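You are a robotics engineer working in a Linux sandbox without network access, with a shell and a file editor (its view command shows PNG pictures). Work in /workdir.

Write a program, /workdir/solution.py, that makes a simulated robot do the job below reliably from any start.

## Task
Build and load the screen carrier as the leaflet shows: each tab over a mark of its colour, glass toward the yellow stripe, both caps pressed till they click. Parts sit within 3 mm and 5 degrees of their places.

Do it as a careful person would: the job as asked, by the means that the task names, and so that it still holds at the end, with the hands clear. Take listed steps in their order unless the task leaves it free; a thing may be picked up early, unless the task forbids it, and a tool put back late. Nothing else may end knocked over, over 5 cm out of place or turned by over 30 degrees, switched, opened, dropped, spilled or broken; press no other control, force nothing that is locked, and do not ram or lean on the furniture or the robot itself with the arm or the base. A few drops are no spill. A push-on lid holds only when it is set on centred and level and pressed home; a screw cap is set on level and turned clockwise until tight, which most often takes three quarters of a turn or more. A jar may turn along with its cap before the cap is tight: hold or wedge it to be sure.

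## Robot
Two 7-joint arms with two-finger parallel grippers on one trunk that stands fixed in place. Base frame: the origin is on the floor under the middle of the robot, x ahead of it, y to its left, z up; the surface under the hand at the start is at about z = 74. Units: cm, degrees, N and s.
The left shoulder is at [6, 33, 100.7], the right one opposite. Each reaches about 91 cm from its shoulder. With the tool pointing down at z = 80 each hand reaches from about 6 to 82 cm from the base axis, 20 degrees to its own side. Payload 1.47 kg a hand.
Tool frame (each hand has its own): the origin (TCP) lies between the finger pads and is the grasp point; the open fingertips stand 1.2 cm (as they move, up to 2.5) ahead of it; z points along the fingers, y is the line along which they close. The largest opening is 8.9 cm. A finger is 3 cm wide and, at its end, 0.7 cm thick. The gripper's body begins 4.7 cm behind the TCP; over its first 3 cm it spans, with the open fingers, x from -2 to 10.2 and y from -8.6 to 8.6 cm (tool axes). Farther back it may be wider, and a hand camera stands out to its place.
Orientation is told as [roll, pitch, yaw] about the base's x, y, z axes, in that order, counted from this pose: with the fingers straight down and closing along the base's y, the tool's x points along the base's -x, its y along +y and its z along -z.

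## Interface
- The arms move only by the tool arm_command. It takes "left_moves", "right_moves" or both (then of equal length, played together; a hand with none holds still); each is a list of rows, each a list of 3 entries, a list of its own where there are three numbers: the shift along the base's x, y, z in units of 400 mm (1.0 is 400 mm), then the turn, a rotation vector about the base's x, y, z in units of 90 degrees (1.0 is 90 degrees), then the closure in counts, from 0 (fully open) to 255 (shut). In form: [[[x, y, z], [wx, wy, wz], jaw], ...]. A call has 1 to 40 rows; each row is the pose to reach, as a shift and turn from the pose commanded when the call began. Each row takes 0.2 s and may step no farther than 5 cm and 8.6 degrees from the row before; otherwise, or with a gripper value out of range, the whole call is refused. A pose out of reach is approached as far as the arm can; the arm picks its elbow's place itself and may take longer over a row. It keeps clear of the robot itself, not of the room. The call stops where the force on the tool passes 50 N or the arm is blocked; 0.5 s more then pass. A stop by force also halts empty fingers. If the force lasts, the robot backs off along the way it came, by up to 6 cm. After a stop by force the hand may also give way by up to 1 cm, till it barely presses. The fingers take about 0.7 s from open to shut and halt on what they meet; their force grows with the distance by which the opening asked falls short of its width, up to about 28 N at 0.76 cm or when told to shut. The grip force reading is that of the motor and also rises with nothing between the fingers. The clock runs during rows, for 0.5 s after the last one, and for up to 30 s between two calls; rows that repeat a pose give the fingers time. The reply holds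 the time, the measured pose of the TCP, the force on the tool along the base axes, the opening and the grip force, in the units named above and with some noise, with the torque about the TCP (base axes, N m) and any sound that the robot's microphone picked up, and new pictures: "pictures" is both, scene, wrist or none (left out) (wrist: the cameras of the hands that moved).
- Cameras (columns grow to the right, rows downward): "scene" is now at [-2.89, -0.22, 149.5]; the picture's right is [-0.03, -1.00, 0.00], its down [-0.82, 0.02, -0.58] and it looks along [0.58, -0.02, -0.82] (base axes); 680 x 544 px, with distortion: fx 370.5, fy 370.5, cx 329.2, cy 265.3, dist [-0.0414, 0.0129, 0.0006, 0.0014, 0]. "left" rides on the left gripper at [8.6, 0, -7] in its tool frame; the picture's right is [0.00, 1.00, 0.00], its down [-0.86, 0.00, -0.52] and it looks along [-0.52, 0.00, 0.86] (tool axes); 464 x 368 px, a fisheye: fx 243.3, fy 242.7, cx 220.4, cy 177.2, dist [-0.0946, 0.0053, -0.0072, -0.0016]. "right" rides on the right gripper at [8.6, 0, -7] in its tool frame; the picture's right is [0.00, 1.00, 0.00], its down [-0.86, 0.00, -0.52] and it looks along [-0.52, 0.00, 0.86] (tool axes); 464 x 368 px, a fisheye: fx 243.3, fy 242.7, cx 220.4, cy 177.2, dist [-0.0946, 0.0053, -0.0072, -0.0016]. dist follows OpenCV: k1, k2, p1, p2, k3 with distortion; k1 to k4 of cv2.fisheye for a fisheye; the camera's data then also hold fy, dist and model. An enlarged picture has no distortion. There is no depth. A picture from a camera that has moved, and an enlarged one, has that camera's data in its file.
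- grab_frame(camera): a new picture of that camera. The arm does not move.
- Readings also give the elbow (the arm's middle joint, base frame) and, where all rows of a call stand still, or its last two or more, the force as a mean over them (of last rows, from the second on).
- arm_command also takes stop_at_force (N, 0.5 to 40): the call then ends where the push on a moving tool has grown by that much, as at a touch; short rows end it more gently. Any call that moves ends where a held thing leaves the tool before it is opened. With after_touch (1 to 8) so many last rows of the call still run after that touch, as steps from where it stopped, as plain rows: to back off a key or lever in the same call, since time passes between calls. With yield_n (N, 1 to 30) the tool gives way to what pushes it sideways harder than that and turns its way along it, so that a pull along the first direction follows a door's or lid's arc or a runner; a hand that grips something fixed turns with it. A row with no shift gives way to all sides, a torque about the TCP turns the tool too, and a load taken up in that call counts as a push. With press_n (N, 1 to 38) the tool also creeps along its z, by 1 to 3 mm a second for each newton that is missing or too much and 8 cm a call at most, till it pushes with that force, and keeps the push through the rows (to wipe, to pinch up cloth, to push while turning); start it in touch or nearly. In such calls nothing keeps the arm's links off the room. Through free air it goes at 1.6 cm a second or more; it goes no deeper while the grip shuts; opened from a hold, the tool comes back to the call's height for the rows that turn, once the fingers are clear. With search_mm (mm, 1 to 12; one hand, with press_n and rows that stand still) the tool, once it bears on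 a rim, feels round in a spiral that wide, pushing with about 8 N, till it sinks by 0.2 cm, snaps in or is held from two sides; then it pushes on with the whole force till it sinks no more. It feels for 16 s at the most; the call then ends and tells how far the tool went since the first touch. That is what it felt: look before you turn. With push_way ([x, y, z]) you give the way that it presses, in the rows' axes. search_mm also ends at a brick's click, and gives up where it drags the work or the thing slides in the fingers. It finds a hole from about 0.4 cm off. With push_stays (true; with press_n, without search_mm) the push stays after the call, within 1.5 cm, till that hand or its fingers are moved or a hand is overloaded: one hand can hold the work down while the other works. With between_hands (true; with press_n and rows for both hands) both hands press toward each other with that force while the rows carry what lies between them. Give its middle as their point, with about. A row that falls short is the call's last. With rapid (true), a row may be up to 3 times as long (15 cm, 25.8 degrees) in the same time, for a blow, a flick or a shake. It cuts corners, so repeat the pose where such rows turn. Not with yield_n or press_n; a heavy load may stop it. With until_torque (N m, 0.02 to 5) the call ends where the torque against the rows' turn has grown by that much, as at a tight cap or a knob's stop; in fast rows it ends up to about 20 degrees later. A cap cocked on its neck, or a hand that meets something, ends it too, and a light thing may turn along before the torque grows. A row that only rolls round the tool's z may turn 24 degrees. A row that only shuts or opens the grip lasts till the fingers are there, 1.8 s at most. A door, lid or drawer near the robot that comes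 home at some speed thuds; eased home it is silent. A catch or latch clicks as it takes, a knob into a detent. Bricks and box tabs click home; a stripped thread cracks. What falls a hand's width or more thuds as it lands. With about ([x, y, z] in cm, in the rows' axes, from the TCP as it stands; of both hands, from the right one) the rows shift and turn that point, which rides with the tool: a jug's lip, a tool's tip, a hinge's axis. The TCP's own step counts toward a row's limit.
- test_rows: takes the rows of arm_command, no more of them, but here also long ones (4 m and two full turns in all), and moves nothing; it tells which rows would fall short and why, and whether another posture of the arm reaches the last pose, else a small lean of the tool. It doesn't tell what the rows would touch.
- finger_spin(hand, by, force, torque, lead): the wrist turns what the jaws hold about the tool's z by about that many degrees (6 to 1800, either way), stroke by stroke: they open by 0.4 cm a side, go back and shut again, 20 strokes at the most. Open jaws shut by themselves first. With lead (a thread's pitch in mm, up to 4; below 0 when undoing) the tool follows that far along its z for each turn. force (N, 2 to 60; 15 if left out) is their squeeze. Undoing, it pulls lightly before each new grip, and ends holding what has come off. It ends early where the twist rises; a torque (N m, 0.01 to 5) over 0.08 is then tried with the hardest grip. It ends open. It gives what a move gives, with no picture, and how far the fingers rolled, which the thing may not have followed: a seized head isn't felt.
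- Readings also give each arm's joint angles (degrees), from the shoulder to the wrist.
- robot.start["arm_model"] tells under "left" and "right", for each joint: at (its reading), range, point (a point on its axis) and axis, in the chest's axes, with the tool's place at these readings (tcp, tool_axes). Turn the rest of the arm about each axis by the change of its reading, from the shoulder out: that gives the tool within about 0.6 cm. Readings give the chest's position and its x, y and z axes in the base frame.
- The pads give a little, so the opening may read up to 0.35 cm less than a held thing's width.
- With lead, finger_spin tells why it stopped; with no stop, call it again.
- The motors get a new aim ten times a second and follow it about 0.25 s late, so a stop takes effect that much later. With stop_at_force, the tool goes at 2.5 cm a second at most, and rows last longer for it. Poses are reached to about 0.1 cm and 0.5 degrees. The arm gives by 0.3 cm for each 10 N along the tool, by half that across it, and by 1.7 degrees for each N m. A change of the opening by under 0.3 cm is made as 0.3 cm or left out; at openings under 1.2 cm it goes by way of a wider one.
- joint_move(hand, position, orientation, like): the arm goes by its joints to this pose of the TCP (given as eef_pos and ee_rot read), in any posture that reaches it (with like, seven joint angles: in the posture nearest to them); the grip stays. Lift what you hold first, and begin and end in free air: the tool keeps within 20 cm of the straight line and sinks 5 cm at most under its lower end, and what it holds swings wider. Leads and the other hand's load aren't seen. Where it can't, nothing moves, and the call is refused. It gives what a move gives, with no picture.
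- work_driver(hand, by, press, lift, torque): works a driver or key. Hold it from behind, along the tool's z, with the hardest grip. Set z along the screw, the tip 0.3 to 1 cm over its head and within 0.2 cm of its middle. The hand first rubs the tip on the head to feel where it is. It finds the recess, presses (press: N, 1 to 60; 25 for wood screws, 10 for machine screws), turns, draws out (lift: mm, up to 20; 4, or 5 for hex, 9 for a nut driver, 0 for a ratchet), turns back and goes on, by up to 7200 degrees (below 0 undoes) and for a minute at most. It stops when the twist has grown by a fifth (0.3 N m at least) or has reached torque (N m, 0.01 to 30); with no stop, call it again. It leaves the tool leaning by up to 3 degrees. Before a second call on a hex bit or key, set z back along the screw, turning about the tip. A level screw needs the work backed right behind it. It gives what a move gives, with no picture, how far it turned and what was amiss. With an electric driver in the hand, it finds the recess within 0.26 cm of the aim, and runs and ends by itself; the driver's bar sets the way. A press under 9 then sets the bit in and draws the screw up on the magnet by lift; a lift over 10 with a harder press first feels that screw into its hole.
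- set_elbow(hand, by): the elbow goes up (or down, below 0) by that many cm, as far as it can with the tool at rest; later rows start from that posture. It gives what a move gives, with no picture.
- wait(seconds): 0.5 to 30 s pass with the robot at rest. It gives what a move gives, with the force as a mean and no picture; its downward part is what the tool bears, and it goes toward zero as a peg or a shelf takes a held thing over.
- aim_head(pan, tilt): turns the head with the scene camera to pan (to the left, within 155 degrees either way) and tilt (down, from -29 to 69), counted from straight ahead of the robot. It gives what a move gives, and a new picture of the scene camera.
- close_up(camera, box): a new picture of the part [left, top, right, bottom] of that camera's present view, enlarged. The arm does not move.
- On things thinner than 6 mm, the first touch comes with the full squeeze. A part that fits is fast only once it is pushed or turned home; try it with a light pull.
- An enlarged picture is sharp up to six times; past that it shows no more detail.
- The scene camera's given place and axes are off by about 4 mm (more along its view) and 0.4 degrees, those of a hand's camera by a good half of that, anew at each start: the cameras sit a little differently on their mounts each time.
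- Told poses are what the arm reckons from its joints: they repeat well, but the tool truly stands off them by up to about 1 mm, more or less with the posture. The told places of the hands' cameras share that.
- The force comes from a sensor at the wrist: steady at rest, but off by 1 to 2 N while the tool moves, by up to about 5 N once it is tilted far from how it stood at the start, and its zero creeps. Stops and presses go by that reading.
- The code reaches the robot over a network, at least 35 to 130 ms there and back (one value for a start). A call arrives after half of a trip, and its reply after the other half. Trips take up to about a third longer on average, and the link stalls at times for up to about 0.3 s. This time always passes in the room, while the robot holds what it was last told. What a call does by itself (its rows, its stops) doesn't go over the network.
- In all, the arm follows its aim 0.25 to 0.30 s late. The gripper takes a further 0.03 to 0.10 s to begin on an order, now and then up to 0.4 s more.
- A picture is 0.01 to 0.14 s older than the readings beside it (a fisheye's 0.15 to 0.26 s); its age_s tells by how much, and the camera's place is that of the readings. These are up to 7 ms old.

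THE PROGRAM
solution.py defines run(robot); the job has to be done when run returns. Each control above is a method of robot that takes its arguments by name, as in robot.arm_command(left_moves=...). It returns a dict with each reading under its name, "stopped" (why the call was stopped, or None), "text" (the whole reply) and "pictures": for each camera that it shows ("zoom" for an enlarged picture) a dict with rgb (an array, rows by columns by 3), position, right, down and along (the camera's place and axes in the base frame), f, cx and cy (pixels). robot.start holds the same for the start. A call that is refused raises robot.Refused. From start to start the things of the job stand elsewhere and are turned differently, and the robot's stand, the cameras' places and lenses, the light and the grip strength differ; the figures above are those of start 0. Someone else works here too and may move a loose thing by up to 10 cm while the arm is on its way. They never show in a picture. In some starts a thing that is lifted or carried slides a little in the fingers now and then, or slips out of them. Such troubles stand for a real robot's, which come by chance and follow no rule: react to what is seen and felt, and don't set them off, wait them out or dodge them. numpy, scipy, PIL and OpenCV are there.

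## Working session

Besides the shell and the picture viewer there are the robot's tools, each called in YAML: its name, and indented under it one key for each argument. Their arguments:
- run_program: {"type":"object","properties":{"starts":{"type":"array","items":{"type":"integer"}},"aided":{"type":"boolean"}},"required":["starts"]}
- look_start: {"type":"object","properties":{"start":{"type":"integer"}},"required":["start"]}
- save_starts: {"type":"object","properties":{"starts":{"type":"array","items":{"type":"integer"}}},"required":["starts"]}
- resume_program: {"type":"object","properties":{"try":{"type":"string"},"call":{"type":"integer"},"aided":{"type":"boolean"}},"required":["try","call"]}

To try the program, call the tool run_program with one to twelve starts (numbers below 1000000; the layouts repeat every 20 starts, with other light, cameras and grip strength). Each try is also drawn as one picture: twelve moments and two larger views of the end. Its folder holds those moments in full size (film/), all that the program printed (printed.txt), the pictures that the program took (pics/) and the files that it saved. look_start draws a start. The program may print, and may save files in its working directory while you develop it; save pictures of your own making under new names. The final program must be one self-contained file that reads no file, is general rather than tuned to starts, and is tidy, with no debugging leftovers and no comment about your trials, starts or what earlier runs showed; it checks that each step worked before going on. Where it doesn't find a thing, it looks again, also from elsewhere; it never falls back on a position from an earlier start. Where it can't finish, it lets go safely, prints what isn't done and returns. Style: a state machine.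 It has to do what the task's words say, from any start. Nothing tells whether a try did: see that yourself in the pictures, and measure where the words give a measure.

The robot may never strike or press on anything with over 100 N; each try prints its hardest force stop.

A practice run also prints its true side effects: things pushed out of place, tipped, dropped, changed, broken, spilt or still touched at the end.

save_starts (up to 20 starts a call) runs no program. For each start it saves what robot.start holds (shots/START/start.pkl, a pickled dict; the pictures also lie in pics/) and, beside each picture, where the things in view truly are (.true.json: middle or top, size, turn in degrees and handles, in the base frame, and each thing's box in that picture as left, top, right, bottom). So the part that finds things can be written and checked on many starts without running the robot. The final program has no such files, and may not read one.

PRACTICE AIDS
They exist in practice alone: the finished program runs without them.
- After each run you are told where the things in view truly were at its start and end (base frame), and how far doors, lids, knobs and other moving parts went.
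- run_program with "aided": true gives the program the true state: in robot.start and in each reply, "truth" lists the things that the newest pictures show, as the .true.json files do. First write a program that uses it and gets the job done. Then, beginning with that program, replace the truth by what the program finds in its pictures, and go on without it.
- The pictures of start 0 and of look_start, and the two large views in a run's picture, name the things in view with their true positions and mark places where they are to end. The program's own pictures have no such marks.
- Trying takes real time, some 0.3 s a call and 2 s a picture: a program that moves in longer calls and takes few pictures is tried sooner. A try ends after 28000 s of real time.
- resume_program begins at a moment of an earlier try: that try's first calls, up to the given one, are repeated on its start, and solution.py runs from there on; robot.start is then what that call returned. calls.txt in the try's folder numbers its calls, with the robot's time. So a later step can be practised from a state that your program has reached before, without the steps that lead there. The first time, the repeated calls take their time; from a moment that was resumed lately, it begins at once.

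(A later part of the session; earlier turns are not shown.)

```bash
cd /workdir; sed -n 1,200p runs/071_start2007/log.txt | cut -c1-220; ls runs/071_start2007 runs/071_start2007/pics
```

```text
drops []
find_base side panel step 0
    #1 t5 l n22 [37.69 47.18 101.80] [0.0 0.0 165.0] F [-0.2 -0.2 0.1] M [0.03 -0.02 0.00] o 8.89 J[-7 -26 -15 133 -7 73 -33]    
    #2 t8 l n10 [35.99 56.97 101.96] [0.3 0.0 -140.1] F [-0.1 0.0 0.0] M [0.01 -0.03 0.00] o 8.89 J[-20 -19 -16 127 -5 72 6]    
    #3 set_elbow {'hand': 'right', 'by': 20.0}  t9 [41.76 -19.94 104.86] J[34 -20 -12 123 -4 76 -156]
    #4 t14 r n22 [37.42 -47.73 102.74] [0.2 0.0 -164.9] F [0.0 -0.1 -0.1] M [0.02 0.00 0.00] o 8.89 J[-10 -26 -12 132 -6 74 -35]    
    #5 t17 r n10 [35.97 -57.01 102.01] [0.1 0.0 139.9] F [-0.1 0.0 0.0] M [0.00 -0.02 0.00] o 8.89 J[-24 -19 -13 127 -4 72 5]    
    #6 aim_head {'pan': 0.0, 'tilt': 48.0} 
      search pic9 group 0.2s 0.82[59.2 9.6 87.0]
      fit1 pic9 group sup 0.87 of 240 moved [0.02 0.17 0.00 0.80 0.00 0.00] at [59.04 9.63 74.00 87.80] 
calibrate side panel step 0
    #10 t24 l n24 [60.19 12.31 89.23] [0.1 -0.1 66.2] F [-0.1 0.1 0.1] M [-0.01 -0.01 -0.01] o 8.89 J[14 25 9 96 -4 59 -90]    
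      search pic11 base 0.0s 0.94[60.6 9.0 88.8]
      fit2 pic11 base sup 0.99 of 268 moved [-0.04 0.09 -0.09 -0.72 0.18 0.19] at [60.54 8.99 73.91 88.08] 
    #12 t26 l n8 [51.09 16.36 89.13] [0.1 -0.1 66.2] F [-0.1 -0.2 0.0] M [0.02 -0.02 -0.01] o 8.89     
      search pic13 base 0.0s 0.86[60.6 9.0 86.8]
      fit3 pic13 base sup 1.00 of 208 moved [-0.09 0.06 -0.07 1.28 0.10 0.15] at [60.57 8.95 73.93 88.08] 
    #14 t30 l n16 [60.28 19.92 89.18] [0.0 -0.1 156.0] F [-0.2 -0.2 0.1] M [0.03 -0.03 -0.01] o 8.89 J[15 21 -2 102 1 57 -11]    
      search pic15 base 0.0s 0.96[60.8 9.6 88.8]
      fit4 pic15 base sup 0.98 of 258 moved [-0.12 -0.00 -0.06 -0.67 0.17 -0.25] at [60.84 9.51 73.94 88.13] 
    #16 t33 l n11 [52.20 1.65 89.20] [0.0 -0.1 156.0] F [-0.3 0.0 0.0] M [-0.01 -0.04 -0.01] o 8.89 J[30 21 5 102 -2 57 12]    
      search pic17 base 0.0s 1.00[60.8 9.4 87.8]
      fit5 pic17 base sup 1.00 of 248 moved [0.08 -0.03 -0.05 0.25 0.17 -0.22] at [60.87 9.51 73.95 88.05] 
    #18 t37 l n16 [48.67 10.89 89.12] [0.1 0.1 -113.9] F [-0.3 -0.1 -0.1] M [0.01 -0.04 -0.01] o 8.89 J[33 7 -6 122 1 51 93]    
      search pic19 base 0.0s 1.03[60.2 9.8 88.8]
      fit6 pic19 base sup 0.94 of 270 moved [-0.04 -0.06 -0.04 -0.75 -0.27 -0.02] at [60.29 9.78 73.96 88.05] 
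    #20 t40 l n8 [57.79 6.85 89.18] [0.1 0.1 -113.9] F [-0.2 0.0 0.0] M [0.00 -0.04 -0.01] o 8.89     
      search pic21 base 0.0s 1.03[60.2 9.8 87.8]
      fit7 pic21 base sup 0.95 of 277 moved [-0.02 -0.06 -0.05 0.27 -0.18 -0.09] at [60.29 9.81 73.95 88.07] 
    #22 t45 l n23 [35.95 56.97 102.01] [0.1 -0.1 -140.0] F [-0.1 -0.2 0.1] M [0.03 -0.02 -0.01] o 8.89 J[10 -25 -41 126 -17 74 16]    
    #23 t52 r n29 [58.58 11.68 89.17] [0.1 0.3 128.2] F [-0.1 -0.1 0.1] M [0.01 -0.01 0.00] o 8.89 J[29 54 23 51 -20 78 100]    
      search pic24 base 0.0s 0.96[60.2 9.2 88.2]
      fit8 pic24 base sup 1.00 of 274 moved [0.01 0.02 -0.21 0.03 0.12 -0.03] at [60.20 9.19 73.79 88.18] 
    #25 t54 r n8 [50.72 5.57 89.19] [0.0 0.2 128.2] F [0.0 -0.1 0.1] M [0.01 0.00 0.00] o 8.89     
      search pic26 base 0.0s 0.97[60.0 9.2 88.2]
      fit9 pic26 base sup 1.00 of 269 moved [0.03 -0.17 -0.19 0.03 0.10 0.15] at [60.19 9.21 73.81 88.19] 
    #27 t58 r n16 [51.91 15.40 89.15] [0.1 -0.1 -142.0] F [0.0 -0.3 0.2] M [0.04 0.01 0.00] o 8.89 J[25 50 39 64 -30 75 22]    
      search pic28 base 0.0s 0.99[60.4 9.4 88.2]
      fit10 pic28 base sup 0.95 of 251 moved [-0.19 -0.08 -0.18 -0.02 0.06 0.03] at [60.49 9.19 73.82 88.14] 
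    #29 t61 r n11 [64.18 -0.39 89.19] [0.1 0.0 -142.0] F [0.0 -0.2 0.0] M [0.02 0.01 0.00] o 8.89 J[8 50 38 64 -30 75 5]    
      search pic30 base 0.0s 1.03[60.6 9.2 88.2]
      fit11 pic30 base sup 0.99 of 255 moved [0.00 0.18 -0.22 -0.01 0.14 -0.01] at [60.45 9.19 73.78 88.15] 
    #31 t65 r n16 [54.39 0.85 89.22] [-0.1 0.2 -52.2] F [-0.1 0.0 -0.1] M [0.00 -0.02 0.00] o 8.89 J[-10 43 60 91 -39 70 -70]    
      search pic32 base 0.0s 1.03[60.4 9.6 88.2]
      fit12 pic32 base sup 0.97 of 249 moved [-0.08 -0.06 -0.14 -0.03 0.04 0.16] at [60.48 9.50 73.86 88.13] 
    #33 set_elbow {'hand': 'right', 'by': 20.0}  t66 [54.40 0.87 89.24] J[12 30 28 93 -15 62 -83]
    #34 t69 r n8 [62.28 6.98 89.17] [0.1 0.0 -52.2] F [-0.1 -0.1 0.1] M [0.00 -0.01 0.00] o 8.89     
      search pic35 base 0.0s 1.03[60.4 9.6 88.2]
      fit13 pic35 base sup 0.95 of 282 moved [-0.10 -0.08 -0.20 0.00 0.05 0.05] at [60.50 9.49 73.80 88.16] 
      cameras [0.29 0.20 0.09 -0.09 0.02 -0.29] [-0.17 0.11 -0.15 0.01 -0.09 -0.00] [60.35 9.34 74.00 88.11 0.00 0.00]
arrange side panel step 0
    #36 t75 r n28 [35.98 -57.02 101.99] [0.1 0.2 140.1] F [0.1 0.0 0.1] M [-0.01 0.02 0.00] o 8.89 J[-29 -18 -9 127 -3 71 4]    
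    #37 aim_head {'pan': 0.0, 'tilt': 48.0} 
      search pic40 base 0.1s 1.00[59.1 9.6 87.1]
      fit14 pic40 base sup 1.00 of 240 moved [0.05 -0.20 -0.45 0.87 -0.13 0.52] at [59.35 9.68 73.55 87.98] 
      search pic40 group 0.3s 0.87[89.1 15.6 12.0]
      search pic40 screen holder 1.3s 0.22[69.8 -14.7 -92.0] 0.13[54.8 8.4 10.0] 0.13[61.7 -13.8 84.0] 0.12[96.5 -46.5 92.0]
      search pic40 side panel 0.4s 0.75[62.6 37.5 -172.0] 0.72[63.5 33.9 -172.0]
      search pic40 cross rail 0.2s 0.63[99.5 -57.6 150.0] 0.63[65.6 26.7 10.0] 0.63[64.1 30.3 10.0]
      search pic40 keeper bar 0.3s 0.99[73.7 52.2 152.0]
      search pic40 cap 0.2s 1.04[80.2 -28.6 0.0]
      slide [0.00 0.00 0.00] drag [-4.20 0.15 -0.00]
STATE 0 call 40
choose side panel step 0
      plan right 0.0 [0.0 0.0 -1.0 0.0 0.0 0.0] [0.0 0.0 -1.0 0.0 0.0 0.0]
find_screen side panel step 0
    #41 t85 r n22 [55.17 -11.22 89.18] [-0.1 0.0 88.0] F [0.0 -0.1 0.1] M [0.01 0.00 0.01] o 1.44 J[-2 19 28 108 -11 56 123]    
      search pic42 group 0.2s 0.74[69.7 -14.5 -91.2]
      fit15 pic42 group sup 0.90 of 113 moved [0.02 0.10 0.00 0.00 0.00 0.00] at [69.80 -14.52 74.00 -91.25] 
      fit16 pic42 purple screen sup 0.77 of 22 moved [0.01 0.01 0.00 0.00 0.00 0.00] at [61.10 -14.32 82.00 88.75] 
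grasp side panel step 0
    #43 t87 r n2 [55.17 -11.21 89.19] [-0.1 0.0 88.0] F [0.1 0.0 0.1] M [-0.01 0.01 0.01] o 1.44     
    #44 t89 r n8 [61.08 -14.30 85.48] [-0.1 0.0 88.6] F [0.1 -0.2 0.2] M [0.04 0.01 0.00] o 1.44     
    #45 t92 r n9 [61.09 -14.35 81.04] [-0.1 0.1 88.6] F [0.0 -0.4 0.4] M [0.05 0.01 0.01] o 1.44   {'stop_at_force': 6.0}  
    #46 t93 r n2 [61.05 -14.38 81.01] [0.0 0.1 88.7] F [-0.4 -0.7 0.3] M [0.10 0.03 0.05] o 0.29     
drag_holder side panel step 0
    #47 t96 r n11 [57.24 -14.24 81.20] [-0.8 0.0 88.6] F [4.8 -0.8 -0.1] M [0.02 -0.22 0.07] o 0.29 J[-3 28 25 110 -17 45 123]  {'stop_at_force': 14.0}  
    #48 t97 r n2 [57.19 -14.30 81.15] [0.0 0.1 88.7] F [-0.1 -0.1 0.3] M [0.00 -0.01 0.01] o 1.48     
    #49 t98 r n5 [57.20 -14.23 86.20] [0.0 0.0 88.7] F [0.0 -0.3 -0.2] M [0.04 0.01 0.00] o 1.48     
choose side panel step 0
    #50 t103 r n21 [35.97 -57.05 101.96] [-0.1 0.1 139.7] F [0.0 -0.2 -0.1] M [0.02 0.01 0.00] o 1.48 J[-34 -18 -4 127 -1 71 3]    
      plan left 0.0 [0.0 0.0 -0.7 0.0 0.0 0.0] [0.0 0.0 -0.7 0.0 0.0 0.0]
find_part side panel step 0
    #51 set_elbow {'hand': 'left', 'by': 20.0}  t104 [35.98 56.96 101.98] J[1 -22 -34 126 -13 73 13]
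    #52 t108 l n16 [62.63 37.45 89.19] [0.2 0.0 -172.0] F [0.0 0.1 0.0] M [-0.02 0.02 -0.01] o 8.89 J[13 24 -21 100 10 58 -3]    
      search pic53 side panel 0.2s 1.04[62.7 37.5 -171.0]
      fit17 pic53 side panel sup 1.00 of 120 moved [-0.19 -0.05 0.00 0.48 0.00 0.00] at [62.88 37.58 81.10 -170.52] 
      facing [-0.00 -0.00 0.00 0.00 0.00 0.00]
grasp side panel step 0
    #54 t110 l n2 [62.62 37.46 89.20] [0.2 0.0 -171.9] F [0.0 0.0 0.0] M [0.00 0.02 0.00] o 2.27     
    #55 t112 l n4 [62.88 37.56 84.58] [0.2 -0.1 -170.8] F [-0.1 -0.1 0.1] M [0.01 -0.01 0.01] o 2.27     
    #56 t114 l n9 [62.86 37.54 80.37] [0.2 -0.1 -170.8] F [0.0 0.0 0.2] M [-0.01 0.02 0.00] o 2.27   {'stop_at_force': 6.0}  
    #57 t116 l n2 [62.86 37.59 80.41] [0.0 -0.1 -170.7] F [-0.3 1.3 0.7] M [0.06 0.08 0.02] o 1.08     
    #58 t117 l n3 [62.84 37.51 82.37] [0.2 -0.1 -170.8] F [0.0 -0.1 -1.1] M [0.02 0.02 -0.01] o 1.12     
align side panel step 0
    #59 t122 l n20 [51.94 9.57 84.77] [0.1 -0.3 -92.1] F [-0.2 0.0 -1.0] M [0.00 -0.02 -0.01] o 1.08 J[42 18 -16 116 7 47 110]    
    #60 t124 l n6 [51.97 9.63 82.32] [0.1 -0.3 -92.1] F [-0.1 0.0 -1.2] M [0.01 0.00 0.01] o 1.08   {'stop_at_force': 4.5}  
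      load moved [-0.11 0.02 0.06 -0.02 0.16 0.00] 
      fit18 pic61 group sup 0.95 of 175 moved [0.06 -0.11 0.00 0.10 0.00 0.00] at [60.46 9.39 74.00 88.20] 
insert side panel step 0
    #62 t125 l n2 [52.13 9.65 82.55] [0.2 1.9 -91.9] F [-0.1 -0.1 -1.1] M [0.00 0.00 0.00] o 1.08     
    #63 t128 l n11 [52.15 9.42 80.49] [0.3 -0.1 -91.8] F [-1.7 1.2 7.2] M [0.45 0.08 0.13] o 1.08 J[43 23 -17 117 10 41 108]  {'stop_at_force': 10.0}  
      short ok
release side panel step 0
    #64 t128 l n2 [52.08 9.33 80.49] [-0.2 -0.1 -91.8] F [-0.1 0.0 0.2] M [-0.01 0.00 0.00] o 2.05     
    #65 t130 l n5 [52.18 9.36 84.71] [0.0 -0.2 -91.8] F [0.1 -0.1 0.2] M [0.01 0.01 0.00] o 2.05     
check side panel step 0
    #66 t132 l n4 [52.10 9.41 89.21] [0.1 -0.2 -91.8] F [0.0 0.0 0.0] M [0.00 0.02 0.00] o 8.89     
      fit19 pic67 group sup 0.95 of 272 moved [-0.02 0.02 0.00 0.09 0.00 0.00] at [60.44 9.38 74.00 88.30] 
      panel sup 0.97 of 120 off [0.10 0.04] 
      fit20 pic67 side panel sup 0.97 of 120 moved [-0.02 0.00 0.08 -0.01 0.12 -0.00] at [52.14 9.54 81.21 -91.70] 
secure side panel step 0
STATE 1 call 67
choose side panel step 1
      plan left 0.0 [0.0 0.0 -0.7 0.0 0.0 0.0] [0.0 0.0 -0.7 0.0 0.0 0.0]
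find_part side panel step 1
    #68 t136 l n15 [63.46 33.88 89.20] [0.0 0.0 -172.1] F [0.1 0.1 0.2] M [-0.01 0.02 -0.01] o 8.89 J[12 25 -15 98 7 59 2]    
      search pic69 side panel 0.2s 1.03[63.6 33.8 -171.0]
      fit21 pic69 side panel sup 0.99 of 120 moved [0.06 -0.03 0.00 0.48 0.00 0.00] at [63.53 33.82 81.10 -170.52] 
      facing [-0.00 -0.00 0.00 0.00 0.00 0.00]
grasp side panel step 1
    #70 t138 l n2 [63.45 33.87 89.20] [0.0 0.0 -172.1] F [0.0 -0.1 0.1] M [0.01 0.01 0.00] o 2.27     
    #71 t139 l n4 [63.47 33.83 84.52] [0.1 0.0 -170.5] F [0.0 -0.1 0.2] M [0.02 0.02 0.00] o 2.27     
    #72 t140 l n1 [63.46 33.82 84.64] [0.1 0.1 -170.5] F [-0.1 0.0 0.1] M [0.01 0.01 0.01] o 2.27     
    #73 t142 l n9 [63.48 33.78 80.40] [0.1 0.0 -170.5] F [0.0 0.0 0.4] M [0.01 0.01 0.00] o 2.27   {'stop_at_force': 6.0}  
    #74 t143 l n2 [63.51 33.81 80.44] [0.0 0.0 -170.5] F [0.0 0.8 0.4] M [0.04 0.01 0.01] o 1.08     
    #75 t145 l n3 [63.52 33.72 82.49] [0.1 0.0 -170.5] F [0.0 0.1 -0.9] M [-0.02 0.00 0.00] o 1.08     
align side panel step 1
    #76 t150 l n22 [68.74 9.12 84.91] [-0.1 0.1 88.4] F [0.0 -0.2 -0.9] M [0.02 0.00 0.00] o 1.08 J[18 47 5 67 -4 65 -69]    
    #77 t152 l n6 [68.77 9.11 82.40] [-0.1 0.1 88.4] F [-0.1 -0.1 -1.0] M [0.01 0.00 0.02] o 1.08   {'stop_at_force': 4.5}  
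      load moved [0.03 0.05 0.03 -0.10 0.08 -0.00] 
      fit22 pic78 group sup 0.99 of 172 moved [-0.09 0.06 0.00 0.01 0.00 0.00] at [60.37 9.29 74.00 88.31] 
insert side panel step 1
    #79 t153 l n2 [68.74 8.81 82.69] [-0.2 2.1 88.4] F [0.0 -0.1 -0.8] M [0.02 0.01 0.01] o 1.08     
    #80 t156 l n11 [68.80 9.03 80.51] [0.1 0.0 88.3] F [-2.5 0.8 4.1] M [-0.02 0.17 -0.05] o 1.08 J[18 51 5 68 -4 61 -69]  {'stop_at_force': 10.0}  
      short ok
release side panel step 1
    #81 t157 l n2 [68.79 8.92 80.61] [0.1 0.0 88.3] F [0.0 -0.2 0.2] M [0.02 0.01 0.01] o 2.05     
    #82 t158 l n5 [68.80 8.98 84.79] [0.1 0.0 88.3] F [-0.1 0.0 0.2] M [0.00 0.01 0.00] o 2.05     
check side panel step 1
    #83 t160 l n4 [68.80 9.01 89.26] [0.0 0.0 88.3] F [-0.1 -0.3 0.5] M [0.04 0.00 0.00] o 8.89     
      fit23 pic84 group sup 0.98 of 252 moved [0.02 0.01 0.00 0.02 0.00 0.00] at [60.37 9.31 74.00 88.33] 
      panel sup 0.95 of 120 off [-0.02 0.60] 
      fit24 pic84 side panel sup 0.95 of 120 moved [-0.01 -0.00 -0.02 -0.00 -0.47 -0.00] at [68.12 9.06 81.11 88.28] 
secure side panel step 1
STATE 2 call 84
choose cross rail step 2
      plan right 876.4 [6.8 0.0 0.7 0.0 30.0 0.0] [6.8 0.0 0.7 0.0 30.0 0.0]
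recover cross rail step 2
    #85 t166 l n26 [35.98 56.93 102.06] [-0.1 0.2 -140.2] F [0.0 -0.1 0.3] M [0.01 0.03 0.00] o 8.89 J[-12 -20 -23 127 -8 72 8]    
    #86 t172 r n24 [88.32 -42.59 96.33] [-15.1 30.3 165.3] F [0.0 -0.3 0.3] M [0.03 0.03 0.04] o 8.89 J[-11 68 7 26 7 56 -2] OOR   
    #87 t174 r n9 [87.73 -42.54 98.33] [-14.8 29.8 165.3] F [0.4 0.0 -0.2] M [0.00 0.05 0.02] o 8.89 J[-12 67 11 22 3 60 -0] OOR   
    #88 t175 r n4 [85.15 -42.25 105.03] [-14.8 30.1 165.3] F [0.1 -0.3 0.3] M [0.04 0.05 0.04] o 8.89     
    #89 joint_move {'hand': 'right', 'position': [85.21695124341758, -42.218131606193715, 104.79206534946098], 'orientation': [-14.999999999999996, 29.999999999999993, 165.25945352464853], 'like': [-6.637408773651316, 20
    #90 t178 r n9 [87.18 -42.47 100.74] [-14.8 30.0 165.3] F [0.3 -0.4 0.5] M [0.04 0.06 0.06] o 8.89 J[-12 67 13 20 0 63 1] OOR   
    #91 t180 r n3 [85.13 -42.19 104.80] [-14.8 30.1 165.2] F [0.0 -0.3 0.4] M [0.03 0.03 0.04] o 8.89     
    #92 joint_move {'hand': 'right', 'position': [85.21695124341758, -42.218131606193715, 104.79206534946098], 'orientation': [-14.999999999999996, 29.999999999999993, 165.25945352464853], 'like': [-6.637408773651316, 20
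GIVE UP the right arm does not get to where it is needed
    #93 t186 r n22 [35.94 -57.01 102.08] [-0.2 -0.2 139.9] F [0.0 -0.4 0.2] M [0.05 0.00 0.01] o 8.89 J[-37 -18 -1 126 -0 72 2]    
runs/071_start2007:
calls.txt
film
film.png
fits.pkl
log.txt
pics
printed.txt
solution.py
state0.pkl
state1.pkl
state2.pkl

runs/071_start2007/pics:
000_left.json
000_left.png
000_right.json
000_right.png
000_scene.json
000_scene.png
008_scene.json
008_scene.png
009_zoom.json
009_zoom.png
010_zoom.json
010_zoom.png
011_zoom.json
011_zoom.png
014_left.json
014_left.png
016_left.json
016_left.png
019_left.json
019_left.png
021_left.json
021_left.png
024_left.json
024_left.png
026_left.json
026_left.png
031_right.json
031_right.png
033_right.json
033_right.png
036_right.json
036_right.png
038_right.json
038_right.png
041_right.json
041_right.png
044_right.json
044_right.png
047_scene.json
047_scene.png
048_zoom.json
048_zoom.png
049_zoom.json
049_zoom.png
050_zoom.json
050_zoom.png
053_right.json
053_right.png
067_left.json
067_left.png
078_left.json
078_left.png
085_left.json
085_left.png
087_left.json
087_left.png
098_left.json
098_left.png
105_left.json
105_left.png
```

```bash
cd /workdir; python3 -c "
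from PIL import Image
ims=[Image.open(f'runs/071_start2007/pics/0{n}_zoom.png') for n in (48,49,50)]
w=sum(i.width for i in ims);h=max(i.height for i in ims)
o=Image.new('RGB',(w,h));x=0
for i in ims:o.paste(i,(x,0));x+=i.width
print(o.size)
o.thumbnail((1500,1000));o.save('view/a.png')"; cat src/c_parts.py
```

```text
(2040, 545)
# ---------------------------------------------------------------- the things

SLOTS = np.linspace(-7.2, 7.2, 7)
SLOT_COLOURS = ["green"] * 3 + ["purple"] * 2 + ["red"] * 2
TAB_PLACES = {"green": 5.6, "purple": 3.0, "red": -5.0}
TAB_HEIGHTS = {"green": 1.3, "purple": 1.5, "red": 1.7}
HOLDER_SLOTS = np.linspace(-8.7, 8.7, 7)
PIN_SPACING = 9.4
GROOVE = 8.6
LEAFLET_LEAN = frame(pitch=35.0)
BASE_SIZE = np.array([22.8, 21.0, 1.6])


def box(x, y, low, high, length, width):
    return np.array([x - length / 2, y - width / 2, low]), np.array([x + length / 2, y + width / 2, high])


def grips(offsets, tilts):
    return list(itertools.product(offsets, (0, 180), tilts))


@dataclass(eq=False)
class Kind:
    """The looks of a kind of part and the ways to handle it."""
    name: str
    size: tuple             # length, width and height of its body
    rest: float             # height of its top over the table, where it waits
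    patches: list           # for searching by colour
    edges: np.ndarray       # for fitting, seen from above
    blocks: list            # its shape in colours, the most telling last, for finding it however it lies
    extras: list = field(default_factory=list)      # boxes of what stands out from the body
    depth: float = 0.0      # how far the fingers reach down past its top
    openings: tuple = ()    # of the fingers, to take it and to let it go
    entry: float = 0.0      # how far it slides into its seat
    grips: list = field(default_factory=list)       # offset along it, yaw and tilt of the hand
    turns: tuple = (0,)     # about its upright axis, that leave it the same
    least: float = 0.6      # score from which a search takes it for found

    @property
    def is_screen(self):
        return self in SCREENS.values()

    @property
    def tab(self):
        """Where along a screen its tab stands."""
        return TAB_PLACES[self.name.split()[0]]

    @property
    def headings(self):
        """Those that a search has to try."""
        return [0] if self is CAP else range(0, 360 // len(self.turns), 2)

    @property
    def boxes(self):
        length, width, height = self.size
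        return [box(0, 0, -height, 0, length, width)] * (height > 0) + self.extras

    @cached_property
    def skin(self):
        return skin_of(self.blocks)

    @cached_property
    def contour(self):
        return contour_of(self.blocks)


class Drum(Kind):
    """A round part with a hole in its bottom."""

    def rim(self, z, share=1.0):
        return circle(0.0, 0.0, z * self.size[2], share * self.size[0] / 2 - 0.015, 16)

    @cached_property
    def skin(self):
        samples = [(point, unit(point * (1, 1, 0))) for z in (-0.15, -0.38, -0.62, -0.85) for point in self.rim(z)]
        samples += [(point, (0, 0, 1 + 2 * z))
                    for z in (0, -1) for share in (0.55, 0.85) for point in self.rim(z, share)]
        return np.array([[*point, *normal, 0.15, TINTS.index(tint)]
                         for tint in ("plain", "white") for point, normal in samples])

    @cached_property
    def contour(self):
        top, bottom = self.rim(0), self.rim(-1)
        sides = [outline([top[k - 1], bottom[k - 1], bottom[k], top[k]], "any", normal=unit(top[k - 1] + top[k]))
                 for k in range(len(top))]
        return np.vstack([outline(top, "any"), outline(bottom[::-1], "any", normal=(0, 0, -1)), *sides,
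                          outline(self.rim(-1, 0.33), "white", wall=False, normal=(0, 0, -1))])


def base_kind():
    length, width, height = BASE_SIZE
    marks = [(colour, u, TAB_PLACES[colour]) for u, colour in zip(SLOTS, SLOT_COLOURS)]
    patches = [patch(colour, 1.0, u + np.array([-0.4, 0.4]), v + np.array([-1.1, 1.1]), height)
               for colour, u, v in marks]
    patches.append(patch("yellow", 2.0, -10.77, np.linspace(-7, 7, 6), height))
    edges = [outline(rectangle(u, v, height, 1.6, 3.2), colour, wall=False) for colour, u, v in marks]
    edges.append(edge((-10.28, -7.2, height), (-10.28, 7.2, height), "yellow", wall=False))
    edges.append(outline(rectangle(0, 0, height, length, width), "black", spacing=0.7))
    blocks = [("black", *box(0, 0, 0, height, length, width)), ("yellow", *box(-10.77, 0, 1, height + 0.01, 1.0, 14.4)),
              *((colour, *box(u, v, 1, height + 0.01, 1.6, 3.2)) for colour, u, v in marks)]
    return Kind("base", (length, width, 0.0), 0.0, patches, np.vstack(edges), blocks,
                [box(0, 0, 0, height, length, width)])


def panel_kind():
    mouths = [(-10.1, -8.7), *((u - 0.455, u + 0.455) for u in SLOTS), (8.7, 10.1)]
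    edges = [edge((-10.6, -0.55, 0), (10.6, -0.55, 0), "blue"),
             edge((10.6, -0.5, 0), (10.6, 0.25, 0), "blue", spacing=0.15),
             edge((-10.6, 0.25, 0), (-10.6, -0.5, 0), "blue", spacing=0.15)]
    for low, high in mouths:
        edges += [edge((low, -0.08, 0), (low, 0.28, 0), "blue", wall=False),
                  edge((high, 0.28, 0), (high, -0.08, 0), "blue", wall=False)]
    for (_, low), (high, _) in zip(mouths, mouths[1:]):
        edges.append(edge((high, 0.55, -0.45), (low, 0.55, -0.45), "blue"))
    ribs = np.linspace(-8.4, 8.4, 8)
    patches = [patch("blue", 2.0, np.linspace(-10.3, 10.3, 12), -0.3, (0.0, -2.0, -4.5)),
               patch("blue", 1.0, ribs, 0.3, 0.0),
               patch("blue", -1.0, (-11.3, 11.3), -0.2, 0.0),
               patch("blue", -1.0, ribs, (-1.1, 1.1), 0.0)]
    cuts = np.sort([-10.6, -9.85, -8.95, *(SLOTS - 0.2), *(SLOTS + 0.2), 8.95, 9.85, 10.6])
    blocks = [block("blue", (-10.6, 10.6), (-0.55, -0.05), (-6.6, 0)),
              *(block("blue", rib, (-0.05, 0.55), (-5.5, -0.2)) for rib in cuts.reshape(-1, 2))]
    return Kind("side panel", (21.2, 1.1, 6.6), 7.1, patches, np.vstack(edges), blocks, depth=3.2,
                openings=(2.3, 2.1), entry=1.1, grips=grips((0.0, -2.5, 2.5, -4.5, 4.5), (0, 10, 20, 30)))


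def rail_kind():
    edges = [outline(rectangle(0, 0, 0, 20.0, 0.81), "orange"),
             edge((10, -0.3, 0), (10, 0.3, 0), "orange", spacing=0.1),
             edge((-10, 0.3, 0), (-10, -0.3, 0), "orange", spacing=0.1)]
    along = np.linspace(-9.6, 9.6, 10)
    patches = [patch("orange", 2.0, along, 0.0, (0.0, -1.0, -2.0)),
               patch("orange", -1.0, (-10.6, 10.6), 0.0, 0.0),
               patch("orange", -1.0, along, (-0.9, 0.9), 0.0)]
    feet = ((-10, -8.92), (-8.28, 8.28), (8.92, 10))
    blocks = [block("plain", (-0.3, 0.3), (-0.3, 0.3), (0, 2.1)), block("orange", (-10, 10), (-0.4, 0.4), (-2.05, 0)),
              *(block("orange", foot, (-0.4, 0.4), (-3.5, -2.05)) for foot in feet)]
    return Kind("cross rail", (20.0, 0.8, 3.5), 4.0, patches, np.vstack(edges), blocks,
                [box(0, 0, 0, 2.1, 0.9, 0.9)], depth=2.2, openings=(2.2, 1.7), entry=1.4,
                grips=grips((1.0, 3.5, 5.5), (0, 10, 20, 30)), turns=(0, 180), least=0.55)


def screen_kind(colour):
    place, top = TAB_PLACES[colour], TAB_HEIGHTS[colour]
    corners = np.array([(place - 1.1, 0.19, 0.1), (place - 1.1, 0.19, top),
                        (place + 1.1, 0.19, top), (place + 1.1, 0.19, 0.1)])
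    edges = [edge(*ends[::side], colour, wall=False, spacing=0.2, normal=(0, -side, 0))
             for ends in zip(corners[1:], corners) for side in (-1, 1)]
    patches = [patch(colour, 2.0, place + np.array([-0.7, 0.0, 0.7]), 0.2, (0.3, top - 0.4)),
               patch(colour, -1.0, place + np.array([-1.6, 1.6]), 0.2, (0.3, top - 0.4))]
    blocks = [block("black", (-8.2, 8.2), (-0.15, 0.15), (-7.4, 0)),
              block("plain", (-8.05, 8.05), (-0.16, -0.15), (-7.25, -0.15)),
              block("orange", (-7.25, 3.75), (-0.17, -0.16), (-2.85, -1.55)),
              block(colour, (place - 1.1, place + 1.1), (0.15, 0.19), (-1.25, top))]
    return Kind(f"{colour} screen", (16.4, 0.3, 7.4), 8.0, patches, np.vstack(edges), blocks,
                [box(place, 0.19, 0, top, 2.2, 0.1)], depth=1.7, openings=(1.5, 0.95), entry=5.5,
                grips=grips((0.0, -0.3, 0.3, -2.0, 2.0), (0, 10, 20)))


def bar_kind():
    edges = [outline(rectangle(0, 0, 0, 22.0, 2.4), "any"),
             edge((11, -1, 0), (11, 1, 0), "any", spacing=0.2),
             edge((-11, 1, 0), (-11, -1, 0), "any", spacing=0.2)]
    edges += [outline(circle(x, 0, 0, 0.515)[::-1], "any", wall=False) for x in (-PIN_SPACING, PIN_SPACING)]
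    along = np.linspace(-10.5, 10.5, 8)
    patches = [patch("grey", 3.0, along, (-0.7, 0.7), 0.0),
               patch("table", 1.0, along, (-2.4, 2.4), -0.5),
               patch("grey", -1.0, along, (-2.0, 2.0), -0.5),
               patch("grey", -0.7, (-11.8, 11.8), (-0.5, 0.5), -0.5)]
    blocks = [block("grey", (-11, 11), (-1.2, 1.2), (-1, 0))]
    return Kind("keeper bar", (22.0, 2.4, 1.0), 1.0, patches, np.vstack(edges), blocks, depth=0.88,
                openings=(4.0, 3.1), entry=2.1, grips=grips((-3.0,), (0, 10, 20, 30)), turns=(0, 180), least=0.75)


def cap_kind():
    def ring(tint, weight, radius, z):
        return tint, weight / 8, np.array(circle(0, 0, z, radius, 8))

    patches = [ring("white", 2.0, 0.6, 0.0), ring("white", -1.0, 1.6, 0.0), ring("table", 1.0, 2.4, -0.8)]
    leaning = [(offset, 0, tilt) for offset in (0.0, -0.75, 0.75) for tilt in (0, 15, 30, 40) if offset * tilt < 20]
    return Drum("cap", (2.2, 2.2, 1.7), 1.7, patches, outline(circle(0, 0, -0.12, 1.085, 16), "white", wall=False),
                [block("white", (-0.98, 0.98), (-0.98, 0.98), (-1.7, 0))], depth=1.55, openings=(4.0, 3.2), entry=1.1,
                grips=leaning, turns=range(0, 360, 15), least=0.88)


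def holder_kind():
    """The screens' holder, with x along the screens. Its patches are those of a full one."""
    along = np.linspace(-7.5, 7.5, 5)
    patches = [patch("dark", 3.0, along, HOLDER_SLOTS, 7.8),
               patch("table", -1.0, (-8.6, 8.6), np.linspace(-10.3, 10.3, 5), 2.2),
               patch("table", -1.0, along, (-10.3, 10.3), 2.2),
               patch("dark", -1.0, (-9.4, 9.4), HOLDER_SLOTS, 7.8),
               patch("dark", -1.0, along, (-10.2, 10.2), 7.8),
               patch("table", 1.0, (-10.0, 10.0), np.linspace(-10, 10, 5), 0.0),
               patch("table", 1.0, along, (-11.8, 11.8), 0.0)]
    for colour, place in TAB_PLACES.items():
        tabs = [side * place + x for side in (-1, 1) for x in (-0.8, 0.8)]
        patches += [patch(colour, 5.0, tabs, HOLDER_SLOTS, 8.8),
                    patch(colour, -5.0, tabs, HOLDER_SLOTS + 1.45, 8.8)]
    return Kind("screen holder", (18.0, 21.5, 0.0), 0.0, patches,
                outline(rectangle(0, 0, 2.2, 18.0, 21.5), "any", spacing=0.7),
                [("white", *box(0, 0, 0, 2.2, 18.0, 21.5))], [box(0, 0, 0, 2.2, 18.0, 21.5)])


def leaflet_kind():
    """The leaflet's board, told by the two large drawings at its foot. It leans back."""
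    paper = (-18.0, -14.2, -5.8, -2.0, 2.0, 5.0, 15.5, 18.0)
    patches = [patch("dark", 2.0, 0.0, (-12.5, -11.0, -9.0, -7.5, 9.0, 10.5), (2.2, 4.0, 6.0)),
               patch("dark", -2.0, 0.0, paper, (2.2, 4.0, 6.0)),
               patch("table", -2.0, 0.0, paper, (0.6, 4.0, 6.0)),
               patch("table", 1.0, 0.0, paper, -1.5)]
    patches = [(tint, weight, carry(LEAFLET_LEAN, points).round(2)) for tint, weight, points in patches]
    return Kind("leaflet", (0.0, 42.0, 0.0), 0.0, patches, np.zeros((0, 16)),
                [("any", *box(6.5, 0, 0, 33.0, 10.0, 42.0))], [box(5.0, 0, 0, 33.0, 10.0, 42.0)])


def obstacle_kind(name, *blocks):
    """A thing that is only known as an obstacle; its first block encloses it."""
    return Kind(name, (0.0, 0.0, 0.0), 0.0, [], np.zeros((0, 16)), list(blocks), [blocks[0][1:]])


BASE, HOLDER, LEAFLET = base_kind(), holder_kind(), leaflet_kind()
RACK = obstacle_kind("rack", block("grey", (-11.3, 11.3), (-7.5, 7.5), (0.0, 1.5)))
GROUND = obstacle_kind("table", block("plain", (-200, 200), (-200, 200), (TABLE - 50, TABLE)),
                       block("table", (38, 100), (-59, 59), (TABLE - 50, TABLE + 0.01)))
PANEL, RAIL, BAR, CAP = panel_kind(), rail_kind(), bar_kind(), cap_kind()
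SCREENS = {colour: screen_kind(colour) for colour in TAB_PLACES}


@dataclass(eq=False)
class Part:
    """A part and its pose: in the robot's frame while it is loose, else in that of what bears it."""
    kind: Kind
    pose: np.ndarray


def boxes_of(parts, pose=np.eye(4)):
    return [(pose @ part.pose, *each) for part in parts for each in part.kind.boxes]


def blocks_of(parts):
    return [(part.pose, *each) for part in parts for each in part.kind.blocks]


def edges_of(parts):
    return np.vstack([moved_edges(part.kind.edges, part.pose) for part in parts])


def patches_of(parts):
    return [(tint, weight, carry(part.pose, points).round(2))
            for part in parts for tint, weight, points in part.kind.patches]


def screens_in_holder(picture, holder):
    """Reads each slot's colour and which way its screen faces from the tabs."""
    screens = []
    for slot, turn, kind in itertools.product(HOLDER_SLOTS, (0, 180), SCREENS.values()):
        pose = frame(0.0, slot, kind.rest, turn)
        tint, _, points = kind.patches[0]
        share = lookup(picture.tint(tint), picture.project(carry(holder @ pose, points))[None]).mean()
        screens.append((share, Part(kind, pose)))
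    best = [max(screens[k:k + 6], key=lambda pair: pair[0]) for k in range(0, len(screens), 6)]
    return [part for share, part in best if share > 0.25]


def leaflet_steps():
    """The parts in the leaflet's order, each with its pose in the finished carrier."""
    return ([Part(PANEL, frame(0, 8.35, 7.13, 180)), Part(PANEL, frame(0, -8.35, 7.13))]
            + [Part(RAIL, frame(u, 0, 9.3, 90)) for u in (PIN_SPACING, -PIN_SPACING)]
            + [Part(SCREENS[colour], frame(u, 0, 9.0, 90))
               for u, colour in zip(SLOTS[::-1], SLOT_COLOURS[::-1])]
            + [Part(BAR, frame(0, 0, 10.3))]
            + [Part(CAP, frame(u, 0, 12.0)) for u in (PIN_SPACING, -PIN_SPACING)])
```

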